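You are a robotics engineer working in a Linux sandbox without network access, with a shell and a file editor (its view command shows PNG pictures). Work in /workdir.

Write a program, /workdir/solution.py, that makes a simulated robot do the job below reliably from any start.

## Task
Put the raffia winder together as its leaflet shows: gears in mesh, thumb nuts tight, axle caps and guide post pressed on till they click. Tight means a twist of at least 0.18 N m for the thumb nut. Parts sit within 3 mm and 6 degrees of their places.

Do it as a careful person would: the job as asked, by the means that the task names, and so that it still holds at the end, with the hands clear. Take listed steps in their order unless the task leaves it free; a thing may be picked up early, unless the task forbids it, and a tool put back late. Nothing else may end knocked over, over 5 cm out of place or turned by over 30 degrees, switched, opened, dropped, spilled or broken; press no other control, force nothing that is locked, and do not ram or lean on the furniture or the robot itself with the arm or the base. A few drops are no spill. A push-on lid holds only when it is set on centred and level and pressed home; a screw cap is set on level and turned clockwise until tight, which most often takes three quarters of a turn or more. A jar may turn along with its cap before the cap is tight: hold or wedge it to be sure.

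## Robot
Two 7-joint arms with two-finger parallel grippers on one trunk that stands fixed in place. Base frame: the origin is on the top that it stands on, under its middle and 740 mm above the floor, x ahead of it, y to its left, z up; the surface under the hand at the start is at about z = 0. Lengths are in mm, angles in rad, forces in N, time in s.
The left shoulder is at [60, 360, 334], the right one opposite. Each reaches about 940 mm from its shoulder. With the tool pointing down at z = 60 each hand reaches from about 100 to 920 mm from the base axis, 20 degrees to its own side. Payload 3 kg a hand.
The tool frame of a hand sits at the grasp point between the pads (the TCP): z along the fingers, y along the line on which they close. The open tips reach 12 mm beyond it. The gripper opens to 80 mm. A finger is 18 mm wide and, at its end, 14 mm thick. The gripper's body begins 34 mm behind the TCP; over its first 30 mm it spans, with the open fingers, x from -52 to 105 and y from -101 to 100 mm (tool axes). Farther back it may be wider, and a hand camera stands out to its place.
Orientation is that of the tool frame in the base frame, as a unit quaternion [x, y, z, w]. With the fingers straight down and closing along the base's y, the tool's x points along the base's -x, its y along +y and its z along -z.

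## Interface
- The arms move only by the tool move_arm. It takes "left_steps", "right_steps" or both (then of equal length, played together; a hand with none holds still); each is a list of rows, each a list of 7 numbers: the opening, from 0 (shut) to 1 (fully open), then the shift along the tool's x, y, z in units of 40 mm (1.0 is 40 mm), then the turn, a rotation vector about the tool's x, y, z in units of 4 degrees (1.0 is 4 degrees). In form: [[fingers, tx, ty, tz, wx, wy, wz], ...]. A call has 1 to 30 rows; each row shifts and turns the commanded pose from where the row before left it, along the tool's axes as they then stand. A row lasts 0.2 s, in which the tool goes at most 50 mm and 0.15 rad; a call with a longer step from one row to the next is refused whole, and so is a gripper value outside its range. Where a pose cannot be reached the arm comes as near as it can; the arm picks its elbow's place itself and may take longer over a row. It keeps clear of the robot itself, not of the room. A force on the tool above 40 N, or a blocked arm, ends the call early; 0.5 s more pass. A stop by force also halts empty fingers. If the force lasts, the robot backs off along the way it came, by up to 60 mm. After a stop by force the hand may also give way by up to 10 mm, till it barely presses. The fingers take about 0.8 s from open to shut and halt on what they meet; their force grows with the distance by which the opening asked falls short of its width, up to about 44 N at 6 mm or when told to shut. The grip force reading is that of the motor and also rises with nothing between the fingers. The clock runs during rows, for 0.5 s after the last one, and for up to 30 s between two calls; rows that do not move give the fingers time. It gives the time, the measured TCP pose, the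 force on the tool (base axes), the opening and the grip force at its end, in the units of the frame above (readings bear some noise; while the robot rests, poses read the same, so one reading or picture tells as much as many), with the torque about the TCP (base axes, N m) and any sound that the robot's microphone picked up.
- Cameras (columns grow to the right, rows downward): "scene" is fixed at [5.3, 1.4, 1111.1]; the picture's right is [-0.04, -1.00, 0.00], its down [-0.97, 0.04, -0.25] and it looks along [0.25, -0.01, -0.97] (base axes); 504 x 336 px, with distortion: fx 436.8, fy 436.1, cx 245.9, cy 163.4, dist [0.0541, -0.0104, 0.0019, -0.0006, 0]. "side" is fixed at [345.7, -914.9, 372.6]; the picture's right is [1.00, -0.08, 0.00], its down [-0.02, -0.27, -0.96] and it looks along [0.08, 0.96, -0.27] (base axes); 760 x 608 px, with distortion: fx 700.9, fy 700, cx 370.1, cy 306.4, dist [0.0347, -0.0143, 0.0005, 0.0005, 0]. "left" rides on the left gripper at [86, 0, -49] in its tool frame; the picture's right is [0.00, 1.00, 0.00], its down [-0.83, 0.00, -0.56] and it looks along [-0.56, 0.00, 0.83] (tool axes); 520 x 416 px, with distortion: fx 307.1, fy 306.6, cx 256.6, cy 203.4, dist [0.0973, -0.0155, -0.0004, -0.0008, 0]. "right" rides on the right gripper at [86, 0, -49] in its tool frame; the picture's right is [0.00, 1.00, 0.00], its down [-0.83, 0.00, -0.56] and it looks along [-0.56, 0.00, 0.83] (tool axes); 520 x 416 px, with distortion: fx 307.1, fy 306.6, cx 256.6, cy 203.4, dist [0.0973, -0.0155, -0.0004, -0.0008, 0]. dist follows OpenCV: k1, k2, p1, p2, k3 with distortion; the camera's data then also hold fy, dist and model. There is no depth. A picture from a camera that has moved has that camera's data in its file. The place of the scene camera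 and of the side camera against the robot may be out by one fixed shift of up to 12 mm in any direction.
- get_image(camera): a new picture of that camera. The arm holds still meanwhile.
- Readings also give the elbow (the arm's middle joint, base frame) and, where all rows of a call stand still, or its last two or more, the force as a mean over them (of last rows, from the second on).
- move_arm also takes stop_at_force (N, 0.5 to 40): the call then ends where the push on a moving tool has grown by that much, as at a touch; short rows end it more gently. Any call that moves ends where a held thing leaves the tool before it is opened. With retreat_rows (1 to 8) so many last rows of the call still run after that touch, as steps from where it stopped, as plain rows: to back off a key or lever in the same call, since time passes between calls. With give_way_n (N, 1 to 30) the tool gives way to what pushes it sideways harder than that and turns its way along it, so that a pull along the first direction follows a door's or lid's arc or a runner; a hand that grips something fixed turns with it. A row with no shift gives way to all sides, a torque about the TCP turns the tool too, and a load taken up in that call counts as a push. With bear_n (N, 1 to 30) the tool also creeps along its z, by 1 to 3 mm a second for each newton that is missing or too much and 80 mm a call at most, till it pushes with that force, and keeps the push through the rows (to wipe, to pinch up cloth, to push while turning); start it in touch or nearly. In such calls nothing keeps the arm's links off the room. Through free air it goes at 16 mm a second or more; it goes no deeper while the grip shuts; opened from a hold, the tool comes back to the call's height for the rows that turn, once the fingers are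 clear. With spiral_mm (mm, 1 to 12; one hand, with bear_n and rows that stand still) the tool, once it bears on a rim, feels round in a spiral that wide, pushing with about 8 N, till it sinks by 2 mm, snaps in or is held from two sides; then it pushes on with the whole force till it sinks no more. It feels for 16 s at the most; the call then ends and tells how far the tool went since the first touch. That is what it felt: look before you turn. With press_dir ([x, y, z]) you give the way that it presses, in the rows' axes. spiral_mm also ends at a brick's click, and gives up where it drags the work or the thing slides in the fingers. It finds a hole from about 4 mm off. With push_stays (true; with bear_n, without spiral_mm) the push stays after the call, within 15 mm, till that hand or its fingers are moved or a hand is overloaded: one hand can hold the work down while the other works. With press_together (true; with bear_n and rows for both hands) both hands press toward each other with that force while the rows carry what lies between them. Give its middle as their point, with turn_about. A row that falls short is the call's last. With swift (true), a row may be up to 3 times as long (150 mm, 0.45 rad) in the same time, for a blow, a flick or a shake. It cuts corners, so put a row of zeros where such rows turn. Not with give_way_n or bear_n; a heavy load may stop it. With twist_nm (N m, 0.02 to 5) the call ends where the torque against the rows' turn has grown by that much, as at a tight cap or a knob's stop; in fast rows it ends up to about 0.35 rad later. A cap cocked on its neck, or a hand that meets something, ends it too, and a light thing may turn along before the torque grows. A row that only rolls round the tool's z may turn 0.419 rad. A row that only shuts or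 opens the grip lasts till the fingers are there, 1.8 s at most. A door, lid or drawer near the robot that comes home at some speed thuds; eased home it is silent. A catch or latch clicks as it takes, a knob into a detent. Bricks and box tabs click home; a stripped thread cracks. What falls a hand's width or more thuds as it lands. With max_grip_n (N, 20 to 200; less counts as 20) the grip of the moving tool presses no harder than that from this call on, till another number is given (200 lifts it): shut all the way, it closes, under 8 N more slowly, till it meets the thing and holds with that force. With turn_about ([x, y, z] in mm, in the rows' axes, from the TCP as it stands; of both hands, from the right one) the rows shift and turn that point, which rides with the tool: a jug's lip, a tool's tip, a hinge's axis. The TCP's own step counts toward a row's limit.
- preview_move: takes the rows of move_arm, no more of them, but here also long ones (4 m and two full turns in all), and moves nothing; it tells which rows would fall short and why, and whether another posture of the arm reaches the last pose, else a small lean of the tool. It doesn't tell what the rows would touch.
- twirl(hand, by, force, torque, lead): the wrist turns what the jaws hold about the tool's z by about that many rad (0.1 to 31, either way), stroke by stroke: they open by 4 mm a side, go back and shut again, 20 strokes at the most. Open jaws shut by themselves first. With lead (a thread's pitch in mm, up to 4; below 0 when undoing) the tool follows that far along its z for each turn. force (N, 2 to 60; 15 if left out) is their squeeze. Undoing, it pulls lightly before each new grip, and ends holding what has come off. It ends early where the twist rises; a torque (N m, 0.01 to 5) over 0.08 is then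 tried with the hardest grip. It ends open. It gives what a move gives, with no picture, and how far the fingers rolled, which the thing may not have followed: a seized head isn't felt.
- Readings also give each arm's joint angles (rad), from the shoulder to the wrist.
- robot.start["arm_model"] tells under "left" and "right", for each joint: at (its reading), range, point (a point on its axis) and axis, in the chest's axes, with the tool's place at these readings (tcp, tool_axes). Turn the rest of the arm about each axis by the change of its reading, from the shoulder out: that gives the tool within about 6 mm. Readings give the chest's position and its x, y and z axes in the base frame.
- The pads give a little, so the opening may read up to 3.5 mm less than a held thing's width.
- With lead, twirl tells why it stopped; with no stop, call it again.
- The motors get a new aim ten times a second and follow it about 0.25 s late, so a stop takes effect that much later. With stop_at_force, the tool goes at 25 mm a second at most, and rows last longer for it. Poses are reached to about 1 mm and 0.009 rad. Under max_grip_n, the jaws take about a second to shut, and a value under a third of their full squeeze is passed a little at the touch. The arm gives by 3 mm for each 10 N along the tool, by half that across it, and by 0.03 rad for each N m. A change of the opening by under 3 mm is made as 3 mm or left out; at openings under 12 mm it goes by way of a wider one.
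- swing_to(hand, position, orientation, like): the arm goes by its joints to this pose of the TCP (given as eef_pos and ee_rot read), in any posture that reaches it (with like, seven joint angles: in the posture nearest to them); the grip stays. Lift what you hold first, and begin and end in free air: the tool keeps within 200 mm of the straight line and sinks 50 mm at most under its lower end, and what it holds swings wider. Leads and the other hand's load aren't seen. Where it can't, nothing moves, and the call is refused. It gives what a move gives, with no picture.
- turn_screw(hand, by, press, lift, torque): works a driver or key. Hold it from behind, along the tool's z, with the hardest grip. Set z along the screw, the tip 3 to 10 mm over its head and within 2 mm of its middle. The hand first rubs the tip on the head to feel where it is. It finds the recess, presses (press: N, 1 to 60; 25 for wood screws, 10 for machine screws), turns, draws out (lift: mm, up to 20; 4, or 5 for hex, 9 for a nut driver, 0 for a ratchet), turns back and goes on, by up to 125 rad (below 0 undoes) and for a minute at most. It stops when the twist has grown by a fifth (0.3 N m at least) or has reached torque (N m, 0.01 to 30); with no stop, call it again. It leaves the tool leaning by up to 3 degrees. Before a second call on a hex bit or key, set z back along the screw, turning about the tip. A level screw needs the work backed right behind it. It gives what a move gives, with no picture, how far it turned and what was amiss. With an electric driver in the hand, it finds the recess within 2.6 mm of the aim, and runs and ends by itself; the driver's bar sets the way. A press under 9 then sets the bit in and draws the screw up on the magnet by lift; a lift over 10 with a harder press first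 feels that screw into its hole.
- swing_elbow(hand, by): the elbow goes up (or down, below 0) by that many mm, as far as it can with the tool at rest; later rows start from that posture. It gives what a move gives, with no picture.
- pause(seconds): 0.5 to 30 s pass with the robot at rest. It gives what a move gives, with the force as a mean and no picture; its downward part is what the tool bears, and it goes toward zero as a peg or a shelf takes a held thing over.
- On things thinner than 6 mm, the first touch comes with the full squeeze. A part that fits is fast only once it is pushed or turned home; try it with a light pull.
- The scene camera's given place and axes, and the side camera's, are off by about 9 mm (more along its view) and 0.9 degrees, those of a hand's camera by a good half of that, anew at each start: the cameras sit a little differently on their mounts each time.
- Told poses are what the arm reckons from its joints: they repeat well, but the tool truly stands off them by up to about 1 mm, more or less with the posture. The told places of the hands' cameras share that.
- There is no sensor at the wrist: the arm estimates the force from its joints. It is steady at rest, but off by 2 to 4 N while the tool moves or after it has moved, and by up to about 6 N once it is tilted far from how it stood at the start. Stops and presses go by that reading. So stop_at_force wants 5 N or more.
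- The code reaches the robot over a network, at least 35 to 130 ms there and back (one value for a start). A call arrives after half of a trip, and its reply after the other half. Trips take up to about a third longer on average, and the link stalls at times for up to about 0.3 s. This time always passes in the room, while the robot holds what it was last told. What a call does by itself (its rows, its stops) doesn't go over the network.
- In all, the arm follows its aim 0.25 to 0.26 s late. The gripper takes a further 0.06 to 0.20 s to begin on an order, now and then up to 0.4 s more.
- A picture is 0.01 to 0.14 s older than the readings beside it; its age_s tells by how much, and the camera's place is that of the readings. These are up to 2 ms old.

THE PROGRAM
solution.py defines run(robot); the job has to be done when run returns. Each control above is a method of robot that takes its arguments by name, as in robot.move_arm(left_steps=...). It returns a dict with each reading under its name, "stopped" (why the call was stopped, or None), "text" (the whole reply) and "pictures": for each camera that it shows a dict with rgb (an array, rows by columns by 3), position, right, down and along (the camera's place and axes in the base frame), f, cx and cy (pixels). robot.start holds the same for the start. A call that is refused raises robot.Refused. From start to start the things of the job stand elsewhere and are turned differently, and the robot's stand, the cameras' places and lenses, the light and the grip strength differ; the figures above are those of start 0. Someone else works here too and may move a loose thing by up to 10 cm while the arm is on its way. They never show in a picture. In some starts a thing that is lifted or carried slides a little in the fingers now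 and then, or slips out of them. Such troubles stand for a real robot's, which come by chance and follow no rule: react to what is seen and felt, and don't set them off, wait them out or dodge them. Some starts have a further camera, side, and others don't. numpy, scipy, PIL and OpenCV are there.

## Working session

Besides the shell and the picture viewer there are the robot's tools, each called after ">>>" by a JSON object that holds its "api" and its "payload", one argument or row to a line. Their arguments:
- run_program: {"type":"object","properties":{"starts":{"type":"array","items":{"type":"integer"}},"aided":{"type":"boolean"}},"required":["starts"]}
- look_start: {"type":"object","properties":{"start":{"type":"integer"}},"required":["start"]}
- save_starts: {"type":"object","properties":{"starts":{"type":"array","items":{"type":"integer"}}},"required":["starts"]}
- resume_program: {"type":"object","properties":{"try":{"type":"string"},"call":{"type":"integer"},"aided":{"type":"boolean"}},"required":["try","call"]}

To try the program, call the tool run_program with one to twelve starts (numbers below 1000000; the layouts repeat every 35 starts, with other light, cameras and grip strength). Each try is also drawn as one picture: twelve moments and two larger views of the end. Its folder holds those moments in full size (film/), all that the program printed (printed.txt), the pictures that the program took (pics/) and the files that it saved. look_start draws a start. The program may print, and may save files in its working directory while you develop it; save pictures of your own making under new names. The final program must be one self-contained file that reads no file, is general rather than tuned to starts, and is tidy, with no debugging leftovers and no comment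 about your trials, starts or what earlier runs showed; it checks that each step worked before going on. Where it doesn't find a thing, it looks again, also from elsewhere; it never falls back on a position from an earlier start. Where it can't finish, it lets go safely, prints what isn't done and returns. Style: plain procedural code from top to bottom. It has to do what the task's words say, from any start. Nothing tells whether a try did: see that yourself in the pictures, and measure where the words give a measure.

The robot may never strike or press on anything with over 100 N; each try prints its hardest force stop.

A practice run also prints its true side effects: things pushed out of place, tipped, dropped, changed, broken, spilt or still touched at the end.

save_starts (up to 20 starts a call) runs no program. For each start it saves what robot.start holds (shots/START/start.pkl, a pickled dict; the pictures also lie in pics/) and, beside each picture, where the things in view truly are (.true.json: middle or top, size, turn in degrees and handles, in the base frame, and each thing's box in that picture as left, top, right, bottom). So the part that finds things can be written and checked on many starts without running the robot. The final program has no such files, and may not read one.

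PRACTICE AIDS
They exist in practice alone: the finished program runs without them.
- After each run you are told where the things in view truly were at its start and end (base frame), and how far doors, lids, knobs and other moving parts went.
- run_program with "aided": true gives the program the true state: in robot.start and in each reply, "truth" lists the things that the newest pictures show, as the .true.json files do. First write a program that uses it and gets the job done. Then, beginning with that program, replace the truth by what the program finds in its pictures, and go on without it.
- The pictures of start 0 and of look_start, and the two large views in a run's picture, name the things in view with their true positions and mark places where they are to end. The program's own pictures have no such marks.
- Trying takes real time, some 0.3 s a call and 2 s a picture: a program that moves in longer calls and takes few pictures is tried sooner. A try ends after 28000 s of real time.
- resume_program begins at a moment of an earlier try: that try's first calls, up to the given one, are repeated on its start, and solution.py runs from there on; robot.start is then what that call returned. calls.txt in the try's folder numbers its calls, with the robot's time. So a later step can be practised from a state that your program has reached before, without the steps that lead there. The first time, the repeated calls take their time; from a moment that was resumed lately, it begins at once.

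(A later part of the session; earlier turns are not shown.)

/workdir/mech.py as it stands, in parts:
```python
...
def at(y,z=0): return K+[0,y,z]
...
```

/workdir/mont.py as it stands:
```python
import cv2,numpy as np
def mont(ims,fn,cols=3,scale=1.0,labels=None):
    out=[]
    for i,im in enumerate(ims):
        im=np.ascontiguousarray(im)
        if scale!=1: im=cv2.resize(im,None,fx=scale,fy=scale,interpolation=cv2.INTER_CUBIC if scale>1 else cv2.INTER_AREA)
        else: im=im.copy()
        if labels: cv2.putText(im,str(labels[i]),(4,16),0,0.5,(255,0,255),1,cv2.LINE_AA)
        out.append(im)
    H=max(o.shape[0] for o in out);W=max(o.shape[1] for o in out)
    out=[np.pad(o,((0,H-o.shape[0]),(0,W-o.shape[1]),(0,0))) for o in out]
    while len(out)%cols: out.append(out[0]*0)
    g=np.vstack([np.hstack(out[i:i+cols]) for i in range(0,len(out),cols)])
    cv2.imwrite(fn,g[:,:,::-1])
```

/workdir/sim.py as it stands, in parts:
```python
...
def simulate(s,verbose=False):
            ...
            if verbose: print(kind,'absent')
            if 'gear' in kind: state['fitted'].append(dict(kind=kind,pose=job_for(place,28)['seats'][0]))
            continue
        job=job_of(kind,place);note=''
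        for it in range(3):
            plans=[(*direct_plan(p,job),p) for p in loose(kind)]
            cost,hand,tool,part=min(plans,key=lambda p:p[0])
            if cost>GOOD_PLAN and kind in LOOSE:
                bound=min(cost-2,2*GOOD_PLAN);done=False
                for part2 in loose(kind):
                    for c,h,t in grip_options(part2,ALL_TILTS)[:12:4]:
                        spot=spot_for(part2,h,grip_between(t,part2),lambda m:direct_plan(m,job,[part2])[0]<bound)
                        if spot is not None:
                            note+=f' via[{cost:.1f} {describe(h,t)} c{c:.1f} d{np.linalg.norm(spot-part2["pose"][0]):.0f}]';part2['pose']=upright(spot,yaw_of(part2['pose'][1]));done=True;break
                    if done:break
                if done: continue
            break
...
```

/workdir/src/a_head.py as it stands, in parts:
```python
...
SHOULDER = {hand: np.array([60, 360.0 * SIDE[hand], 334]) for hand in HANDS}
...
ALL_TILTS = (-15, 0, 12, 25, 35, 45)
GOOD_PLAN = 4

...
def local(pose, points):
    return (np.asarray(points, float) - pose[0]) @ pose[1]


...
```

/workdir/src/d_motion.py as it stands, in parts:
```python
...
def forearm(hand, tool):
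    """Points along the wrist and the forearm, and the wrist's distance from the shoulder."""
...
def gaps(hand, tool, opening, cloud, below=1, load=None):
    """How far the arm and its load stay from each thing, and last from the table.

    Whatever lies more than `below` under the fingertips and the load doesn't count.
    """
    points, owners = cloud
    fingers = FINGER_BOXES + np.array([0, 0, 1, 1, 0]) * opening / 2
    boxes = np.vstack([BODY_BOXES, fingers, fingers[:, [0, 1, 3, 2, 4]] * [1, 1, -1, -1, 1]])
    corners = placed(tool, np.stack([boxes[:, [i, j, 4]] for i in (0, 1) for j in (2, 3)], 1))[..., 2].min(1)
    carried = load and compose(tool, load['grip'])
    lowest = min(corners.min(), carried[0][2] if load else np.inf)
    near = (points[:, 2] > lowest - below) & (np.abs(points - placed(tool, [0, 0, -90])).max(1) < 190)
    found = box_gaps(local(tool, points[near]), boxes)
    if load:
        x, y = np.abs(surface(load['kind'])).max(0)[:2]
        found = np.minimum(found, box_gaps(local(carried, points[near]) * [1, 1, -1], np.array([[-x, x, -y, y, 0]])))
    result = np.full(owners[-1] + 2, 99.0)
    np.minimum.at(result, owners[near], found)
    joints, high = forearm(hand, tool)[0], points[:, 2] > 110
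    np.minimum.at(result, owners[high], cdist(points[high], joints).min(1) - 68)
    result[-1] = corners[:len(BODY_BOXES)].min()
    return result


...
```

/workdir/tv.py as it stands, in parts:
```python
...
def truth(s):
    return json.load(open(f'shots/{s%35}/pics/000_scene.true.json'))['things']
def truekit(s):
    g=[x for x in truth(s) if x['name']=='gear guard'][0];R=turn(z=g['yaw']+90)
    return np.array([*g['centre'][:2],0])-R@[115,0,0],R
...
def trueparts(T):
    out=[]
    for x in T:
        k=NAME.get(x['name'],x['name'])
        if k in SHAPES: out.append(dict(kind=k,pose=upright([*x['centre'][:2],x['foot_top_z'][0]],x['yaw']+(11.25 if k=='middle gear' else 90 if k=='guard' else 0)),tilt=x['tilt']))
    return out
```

```bash
cd /workdir && python - <<'E'
s=open('src/d_motion.py').read()
s=s.replace("""    joints, high = forearm(hand, tool)[0], points[:, 2] > 110
    np.minimum.at(result, owners[high], cdist(points[high], joints).min(1) - 68)
""","""    high = (points[:, 2] > 110) & (np.abs(points[:, :2] - SHOULDER[hand][:2]).max(1) > 80)
    np.minimum.at(result, owners[high], cdist(points[high], forearm(hand, tool)[0]).min(1) - 68)
""")
open('src/d_motion.py','w').write(s)
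s=open('src/a_head.py').read()
s=s.replace("GOOD_PLAN = 4","GOOD_PLAN = 6")
open('src/a_head.py','w').write(s)
E
sed -i 's/bound=min(cost-2,2\*GOOD_PLAN)/bound=2.6/' sim.py
export OMP_NUM_THREADS=1 OPENBLAS_NUM_THREADS=1; python sim.py v 0; (python sim.py q $(seq 1 17) > /tmp/a.txt &  python sim.py q $(seq 18 34) > /tmp/b.txt; wait); cat /tmp/a.txt /tmp/b.txt | sed 's/ ro-\?0//g' | cut -c1-700
```

```text
cap absent
cap absent
0 7s bush 1.7 l r575 y13 t0 ro0 -> l r440 y6 t0 ro0 c0.9 rows 13 H 166
   bush 1.9 l r288 y-0 t12 ro0 -> l r468 y-8 t12 ro0 c0.8 rows 20 H 170
   bush 2.0 l r699 y-21 t0 ro0 -> l r508 y3 t0 ro0 c0.9 rows 11 H 111
   small gear 2.3 l r737 y-88 t0 ro0 -> l r440 y-1 t0 ro0 c0.9 rows 21 H 178
   middle gear 2.7 r r315 y3 t12 ro0 -> r r502 y184 t12 ro0 c1.7 NOROUTE
   large gear 1.7 r r438 y16 t0 ro0 -> r r463 y21 t0 ro0 c1.0 rows 13 H 123
   pillar 1.7 r r582 y53 t0 ro0 -> r r577 y58 t0 ro0 c0.6 rows 10 H 106
   pillar 4.5 r r673 y-50 t25 ro0 -> r r422 y14 t25 ro0 c1.2 rows 22 H 210
   guard 11.1 r r573 y48 t-0 ro-4 -> r r462 y44 t-0 ro-4 c0.4 rows 8 H 167
   nut 1.2 r r355 y40 t0 ro0 -> r r577 y13 t0 ro0 c0.6 rows 19 H 170
   nut 1.0 l r337 y12 t0 ro0 -> l r558 y-18 t0 ro0 c0.3 rows 12 H 130
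   reel 1.7 l r428 y-43 t0 ro0 -> l r440 y-8 t0 ro0 c0.9 rows 12 H 208
   wheel 2.2 r r330 y-24 t0 ro0 -> r r463 y76 t0 ro0 c0.4 rows 22 H 111
   core 2.4 r r581 y17 t0 ro0 -> r r533 y1 t0 ro0 c1.3 NOROUTE
   flange 1.1 r r546 y32 t0 ro0 -> r r533 y-1 t0 ro0 c0.3 rows 12 H 171
   spool 2.7 r r805 y134 t12 ro0 -> r r659 y-14 t12 ro0 c0.6 rows 28 H 170 via[inf l r142 y-1 t45 ro0 c4.9 d82]
   post 0.9 l r438 y-1 t0 ro0 -> l r380 y-29 t0 ro0 c0.2 rows 17 H 153
1 7s middle gear 1.8 l r619 y60 t0 -> l r602 y2 t0 c0.8 NOROUTE | guard FAIL [ 450. -135.] 
2 9s bush FAIL [460.  21.]  | middle gear 1.6 l r461 y21 t0 -> l r544 y-11 t0 c0.8 NOROUTE | guard 10.9 r r511 y56 t-0 ro-4 -> r r397 y55 t-0 ro-4 c0.4 rows 8 H 167 | nut via[inf l r562 y50 t0 c1.1 d124] | nut via[inf r r257 y6 t25 c2.1 d105]
3 6s middle gear 3.4 l r791 y-106 t12 -> l r715 y-61 t12 c1.1 NOROUTE | guard FAIL [ 500. -235.] 
4 8s bush FAIL [456. -49.]  | middle gear 1.6 l r480 y-39 t0 -> l r544 y-10 t0 c0.8 NOROUTE | guard 11.1 r r511 y56 t-0 ro-4 -> r r397 y55 t-0 ro-4 c0.4 rows 8 H 167
5 9s middle gear 2.4 r r477 y-3 t0 -> r r432 y-96 t0 c1.7 NOROUTE | guard 11.1 r r511 y56 t-0 ro-4 -> r r397 y55 t-0 ro-4 c0.4 rows 8 H 167 | nut via[inf l r553 y-134 t-15 c3.0 d182]
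6 8s bush FAIL [461.  19.]  | middle gear 3.0 r r623 y-24 t0 -> r r503 y185 t0 c2.1 NOROUTE | pillar 3.7 r r812 y147 t12 -> r r421 y21 t12 c0.6 NOROUTE | guard 10.9 r r573 y48 t-0 ro-4 -> r r462 y44 t-0 ro-4 c0.4 rows 8 H 167
7 8s bush FAIL [346.   1.]  | middle gear 2.0 r r504 y33 t0 -> r r450 y140 t0 c1.2 NOROUTE | large gear 5.3 l r540 y35 t12 -> l r418 y-20 t12 c0.8 NOROUTE | guard 10.8 r r435 y-1 t-0 ro-4 -> r r399 y-16 t-0 ro-4 c0.3 rows 8 H 167 | nut via[inf l r433 y-73 t35 c5.7 d233]
8 8s bush FAIL [491. 108.]  | middle gear 1.7 l r653 y-74 t0 -> l r544 y-9 t0 c0.7 NOROUTE | guard 10.8 r r511 y56 t-0 ro-4 -> r r397 y55 t-0 ro-4 c0.4 rows 8 H 167 | nut via[inf l r489 y25 t0 c0.7 d60] | nut via[inf r r293 y11 t12 c1.1 d66]
9 7s middle gear 1.5 l r367 y23 t0 -> l r544 y-9 t0 c0.7 NOROUTE | guard 11.0 r r511 y56 t-0 ro-4 -> r r397 y55 t-0 ro-4 c0.4 rows 8 H 167
10 8s middle gear 2.4 r r389 y10 t0 -> r r361 y-95 t0 c1.6 NOROUTE | guard 11.1 r r442 y58 t-0 ro-4 -> r r328 y57 t-0 ro-4 c0.4 rows 8 H 167 | nut via[inf r r298 y6 t12 c1.1 d67] | nut via[inf l r803 y12 t-15 c1.9 d67]
11 8s middle gear 1.7 l r608 y26 t0 -> l r585 y-61 t0 c0.8 NOROUTE | guard 10.8 r r486 y61 t-0 ro-4 -> r r371 y61 t-0 ro-4 c0.4 rows 8 H 167
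12 9s middle gear 1.6 l r549 y31 t0 -> l r505 y-13 t0 c0.8 NOROUTE | pillar via[inf l r618 y99 t35 c8.6 d117] | guard 10.8 r r541 y52 t-0 ro-4 -> r r428 y49 t-0 ro-4 c0.4 rows 8 H 167 | nut via[inf l r724 y-20 t0 c1.2 d92] | nut via[inf r r258 y0 t25 c2.0 d49]
13 8s middle gear 1.6 l r517 y9 t0 -> l r544 y-10 t0 c0.7 NOROUTE | pillar via[inf l r517 y-106 t35 c7.1 d172] | guard 11.1 r r511 y56 t-0 ro-4 -> r r397 y55 t-0 ro-4 c0.4 rows 8 H 167 | nut via[inf r r291 y7 t12 c1.0 d59]
14 8s middle gear 1.6 l r491 y34 t0 -> l r467 y-72 t0 c0.8 NOROUTE | large gear via[inf l r591 y-17 t-15 c1.3 d64] | guard 11.0 r r573 y48 t-0 ro-4 -> r r462 y44 t-0 ro-4 c0.4 rows 8 H 167 | reel via[inf l r201 y-3 t35 c3.4 d62]
15 8s middle gear 1.7 l r482 y20 t0 -> l r627 y-60 t0 c0.9 NOROUTE | guard 11.1 r r464 y67 t-0 ro-4 -> r r349 y68 t-0 ro-4 c0.4 rows 8 H 167 | nut via[inf l r792 y-4 t-15 c1.9 d58] | wheel via[inf r r145 y2 t45 c6.6 d208]
16 9s middle gear 1.5 l r522 y-35 t0 -> l r544 y-64 t0 c0.8 NOROUTE | guard 10.9 r r511 y56 t-0 ro-4 -> r r397 y55 t-0 ro-4 c0.4 rows 8 H 167 | nut via[inf l r502 y-29 t0 c0.7 d110]
17 7s bush FAIL [461. -83.]  | middle gear 1.6 l r394 y-3 t0 -> l r544 y-11 t0 c0.9 NOROUTE | guard 11.1 r r511 y56 t-0 ro-4 -> r r397 y55 t-0 ro-4 c0.4 rows 8 H 167
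18 9s middle gear 1.6 l r418 y-2 t0 -> l r544 y-9 t0 c0.7 NOROUTE | guard 11.0 r r505 y58 t-0 ro-4 -> r r390 y56 t-0 ro-4 c0.4 rows 8 H 167 | nut via[inf l r707 y-89 t0 c1.2 d169]
19 8s middle gear 1.7 l r570 y-41 t0 -> l r585 y-8 t0 c0.8 NOROUTE | large gear via[inf r r179 y3 t35 c3.5 d156] | guard 11.0 r r486 y61 t-0 ro-4 -> r r371 y61 t-0 ro-4 c0.4 rows 8 H 167
20 8s middle gear 2.3 l r757 y-32 t0 -> l r544 y-64 t0 c0.8 NOROUTE | guard 11.1 r r511 y56 t-0 ro-4 -> r r397 y55 t-0 ro-4 c0.4 rows 8 H 167 | nut via[inf l r507 y40 t25 c3.8 d221]
21 9s middle gear 2.9 r r296 y13 t12 -> r r361 y-95 t12 c1.8 NOROUTE via[inf r r203 y-2 t35 c3.3 d114] | guard 11.1 r r442 y58 t-0 ro-4 -> r r328 y57 t-0 ro-4 c0.4 rows 8 H 167 | nut via[inf l r704 y-19 t0 c1.5 d150] | nut via[inf l r794 y-29 t-15 c2.0 d53]
22 7s middle gear 2.2 l r440 y-125 t0 -> l r602 y3 t0 c0.8 NOROUTE | guard FAIL [ 450. -135.] 
23 8s bush FAIL [449. 109.]  | bush FAIL [407. -80.]  | middle gear 1.9 l r592 y-21 t0 -> l r515 y-3 t0 c0.7 NOROUTE | guard 10.9 r r471 y53 t-0 ro-4 -> r r358 y50 t-0 ro-4 c0.4 rows 8 H 167 | wheel via[inf r r138 y6 t45 c10.3 d109]
24 7s middle gear 1.6 l r588 y20 t0 -> l r402 y-23 t0 c0.8 NOROUTE | guard 11.0 r r644 y41 t-0 ro-4 -> r r538 y37 t-0 ro-4 c0.4 rows 8 H 167
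25 8s middle gear 2.5 r r296 y-17 t12 -> r r374 y-84 t12 c1.4 NOROUTE via[7.6 r r262 y169 t-15 c2.0 d103] | large gear via[inf r r152 y3 t45 c5.6 d98] | guard 11.0 r r464 y67 t-0 ro-4 -> r r349 y68 t-0 ro-4 c0.4 rows 8 H 167
26 7s middle gear 1.7 l r364 y19 t0 -> l r467 y-14 t0 c0.8 NOROUTE | guard 11.1 r r573 y48 t-0 ro-4 -> r r462 y44 t-0 ro-4 c0.4 rows 8 H 167
27 7s middle gear 1.6 l r340 y37 t0 -> l r467 y-17 t0 c0.7 NOROUTE | guard 11.0 r r573 y48 t-0 ro-4 -> r r462 y44 t-0 ro-4 c0.4 rows 8 H 167 | core 2.3 r r584 y19 t0 -> r r533 y-7 t0 c1.3 NOROUTE
28 7s bush FAIL [482.  27.]  | middle gear 1.6 l r649 y5 t0 -> l r467 y-15 t0 c0.7 NOROUTE | guard 11.0 r r565 y49 t-0 ro-4 -> r r454 y46 t-0 ro-4 c0.4 rows 8 H 167
29 7s middle gear 1.4 l r373 y36 t0 -> l r505 y-12 t0 c0.7 NOROUTE | guard 11.0 r r533 y53 t-0 ro-4 -> r r420 y50 t-0 ro-4 c0.4 rows 8 H 167
30 7s small gear 3.4 r r810 y134 t12 -> r r616 y-0 t12 c0.9 NOROUTE | middle gear 1.5 l r628 y-17 t0 -> l r402 y-26 t0 c0.7 NOROUTE | guard 11.2 r r644 y41 t-0 ro-4 -> r r538 y37 t-0 ro-4 c0.4 rows 8 H 167 | nut via[inf l r594 y-6 t-15 c1.2 d38]
31 7s bush FAIL [502. 112.]  | middle gear 2.4 r r406 y-5 t0 -> r r432 y-97 t0 c1.7 NOROUTE | guard 11.1 r r511 y56 t-0 ro-4 -> r r397 y55 t-0 ro-4 c0.4 rows 8 H 167
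32 9s middle gear 1.8 l r272 y-8 t12 -> l r544 y-6 t12 c0.6 NOROUTE | guard 10.9 r r505 y58 t-0 ro-4 -> r r390 y56 t-0 ro-4 c0.4 rows 8 H 167 | nut via[inf l r648 y-59 t0 c1.0 d210]
33 7s middle gear 1.7 l r645 y-58 t0 -> l r467 y-17 t0 c0.7 NOROUTE | guard 11.1 r r573 y48 t-0 ro-4 -> r r462 y44 t-0 ro-4 c0.4 rows 8 H 167
34 7s middle gear 2.0 r r328 y41 t0 -> r r373 y-92 t0 c1.3 NOROUTE | guard 11.2 r r464 y67 t-0 ro-4 -> r r349 y68 t-0 ro-4 c0.4 rows 8 H 167
```

```bash
cd /workdir && cat > q.py <<'E'
from tv import *
for s in range(35):
    k=truekit(s)
    o=[f"{p['kind']}{local(k,p['pose'][0])[:2].round().astype(int)}" for p in trueparts(truth(s)) if p['kind']!='guard' and 40<local(k,p['pose'][0])[0]<200 and abs(local(k,p['pose'][0])[1])<235]
    if o: print(s,*o,end=' ; ')
print()
for f in ['runs/005_start0','runs/007_start0','runs/008_start4','runs/008_start18','runs/008_start28']:
    print(f,os.listdir(f))
E
python q.py; cat runs/012_start0/printed.txt | tail -12 | cut -c1-250; python - <<'E'
from mont import *
im=cv2.imread('/workdir/shots/28/pics/000_scene.png')[:,:,::-1]
im2=cv2.imread('/workdir/shots/2/pics/000_scene.png')[:,:,::-1]
mont([im[20:200,220:440],im2[20:200,140:360]],'/workdir/v/a.png',2,2.4)
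E
```

```text
1 bush[ 115 -195] ; 2 bush[75 56] pillar[59 10] ; 3 pillar[60 15] nut[ 61 -85] ; 4 bush[ 71 -14] pillar[  63 -124] ; 5 nut[57 -4] ; 6 bush[ 76 -46] ; 7 bush[ 58 -20] small gear[  99 -207] pillar[65 28] ; 8 bush[106 143] ; 9 wheel[ 100 -228] ; 10 pillar[119 233] wheel[  97 -225] ; 11 bush[64 48] ; 13 bush[ 101 -181] pillar[129 146] ; 15 bush[  73 -193] ; 16 wheel[  85 -233] ; 17 bush[ 76 -48] nut[  89 -153] ; 18 pillar[ 60 -14] ; 19 bush[  91 -189] small gear[  63 -137] ; 20 nut[63 71] ; 22 bush[  41 -208] ; 23 bush[114 144] bush[ 72 -45] bush[  85 -199] nut[ 56 -96] ; 24 nut[  96 -201] ; 25 pillar[ 58 -50] wheel[  92 -218] ; 26 bush[ 74 -33] ; 27 bush[76  6] bush[  94 -165] nut[  44 -218] ; 28 bush[ 97 -38] pillar[ 65 116] ; 29 bush[  85 -146] bush[64 58] ; 30 bush[  92 -222] ; 31 bush[117 147] nut[  65 -198] ; 34 wheel[ 109 -187] reel[171 227] ; 
runs/005_start0 ['film', 'calls.txt', 'solution.py', 'printed.txt', 'pics', 'log.pkl', 'film.png']
runs/007_start0 ['film', 'calls.txt', 'solution.py', 'printed.txt', 'pics', 'log.pkl', 'film.png']
runs/008_start4 ['film', 'calls.txt', 'solution.py', 'printed.txt', 'pics', 'log.pkl', 'film.png']
runs/008_start18 ['film', 'calls.txt', 'solution.py', 'printed.txt', 'pics', 'log.pkl', 'film.png']
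runs/008_start28 ['film', 'calls.txt', 'solution.py', 'printed.txt', 'pics', 'log.pkl', 'film.png']
!! short right [178. 302.  30.] [209.6 284.8 188.6] None stops so far: 3, the hardest at 47 N
settle [ -31.6   17.3 -158.4    0.     0.2   -1.2] [ -31.6   17.2 -158.6    0.     0.2   -1.2]
grip [209.6 284.8 188.5] F [-0.6 -1.4 -0.6] M [ 0.2  -0.14  0.15] w 0.0 |  | [] t 190.1
settle [ 2.   0.7 -0.2 -0.  -0.2  0.3] [ 0.  -0.2  0.1 -0.  -0.2 -0.2]
down [385.2 -93.5  74.5] F [-0.4 -1.4  1.4] M [ 0.26 -0.09  0.23] w 0.0 | 10 (right hand): the force on the tool changed by as much as was asked; the commanded pose now  | [] t 200.0
open [385.2 -93.5  74.5] F [ 0.4 -0.7 -0.6] M [ 0.26 -0.11  0.24] w 29.9 |  | [] t 201.3
!! short right [500.  51.  22.] [500.3  52.4  29.4] stopped in row 6 (right hand): the force on the tool passed its limit at 40 N (the readings are from after the stop); the commanded pose is now the measured one stopped in row 6 (right hand): the fo
settle [-0.3 -1.4 -7.4  0.2  1.5 -0. ] [ 1.1 -1.3 -1.8  0.   0.6 -0. ]
grip [499.   51.5  24. ] F [-1.  -0.8  4.7] M [ 0.18 -0.15  0.25] w 43.2 |  | [] t 210.0
settle [ 0.2  0.3 -0.9 -0.1 -0.2 -0.1]
down [384.6  -1.7  57.4] F [-0.3 -0.5 -1.4] M [ 0.01 -0.09  0.12] w 43.2 |  | [] t 222.5
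open [384.6  -1.7  57.4] F [-0.4 -0.8 -1. ] M [ 0.01 -0.09  0.12] w 54.2 |  | [] t 223.6
```

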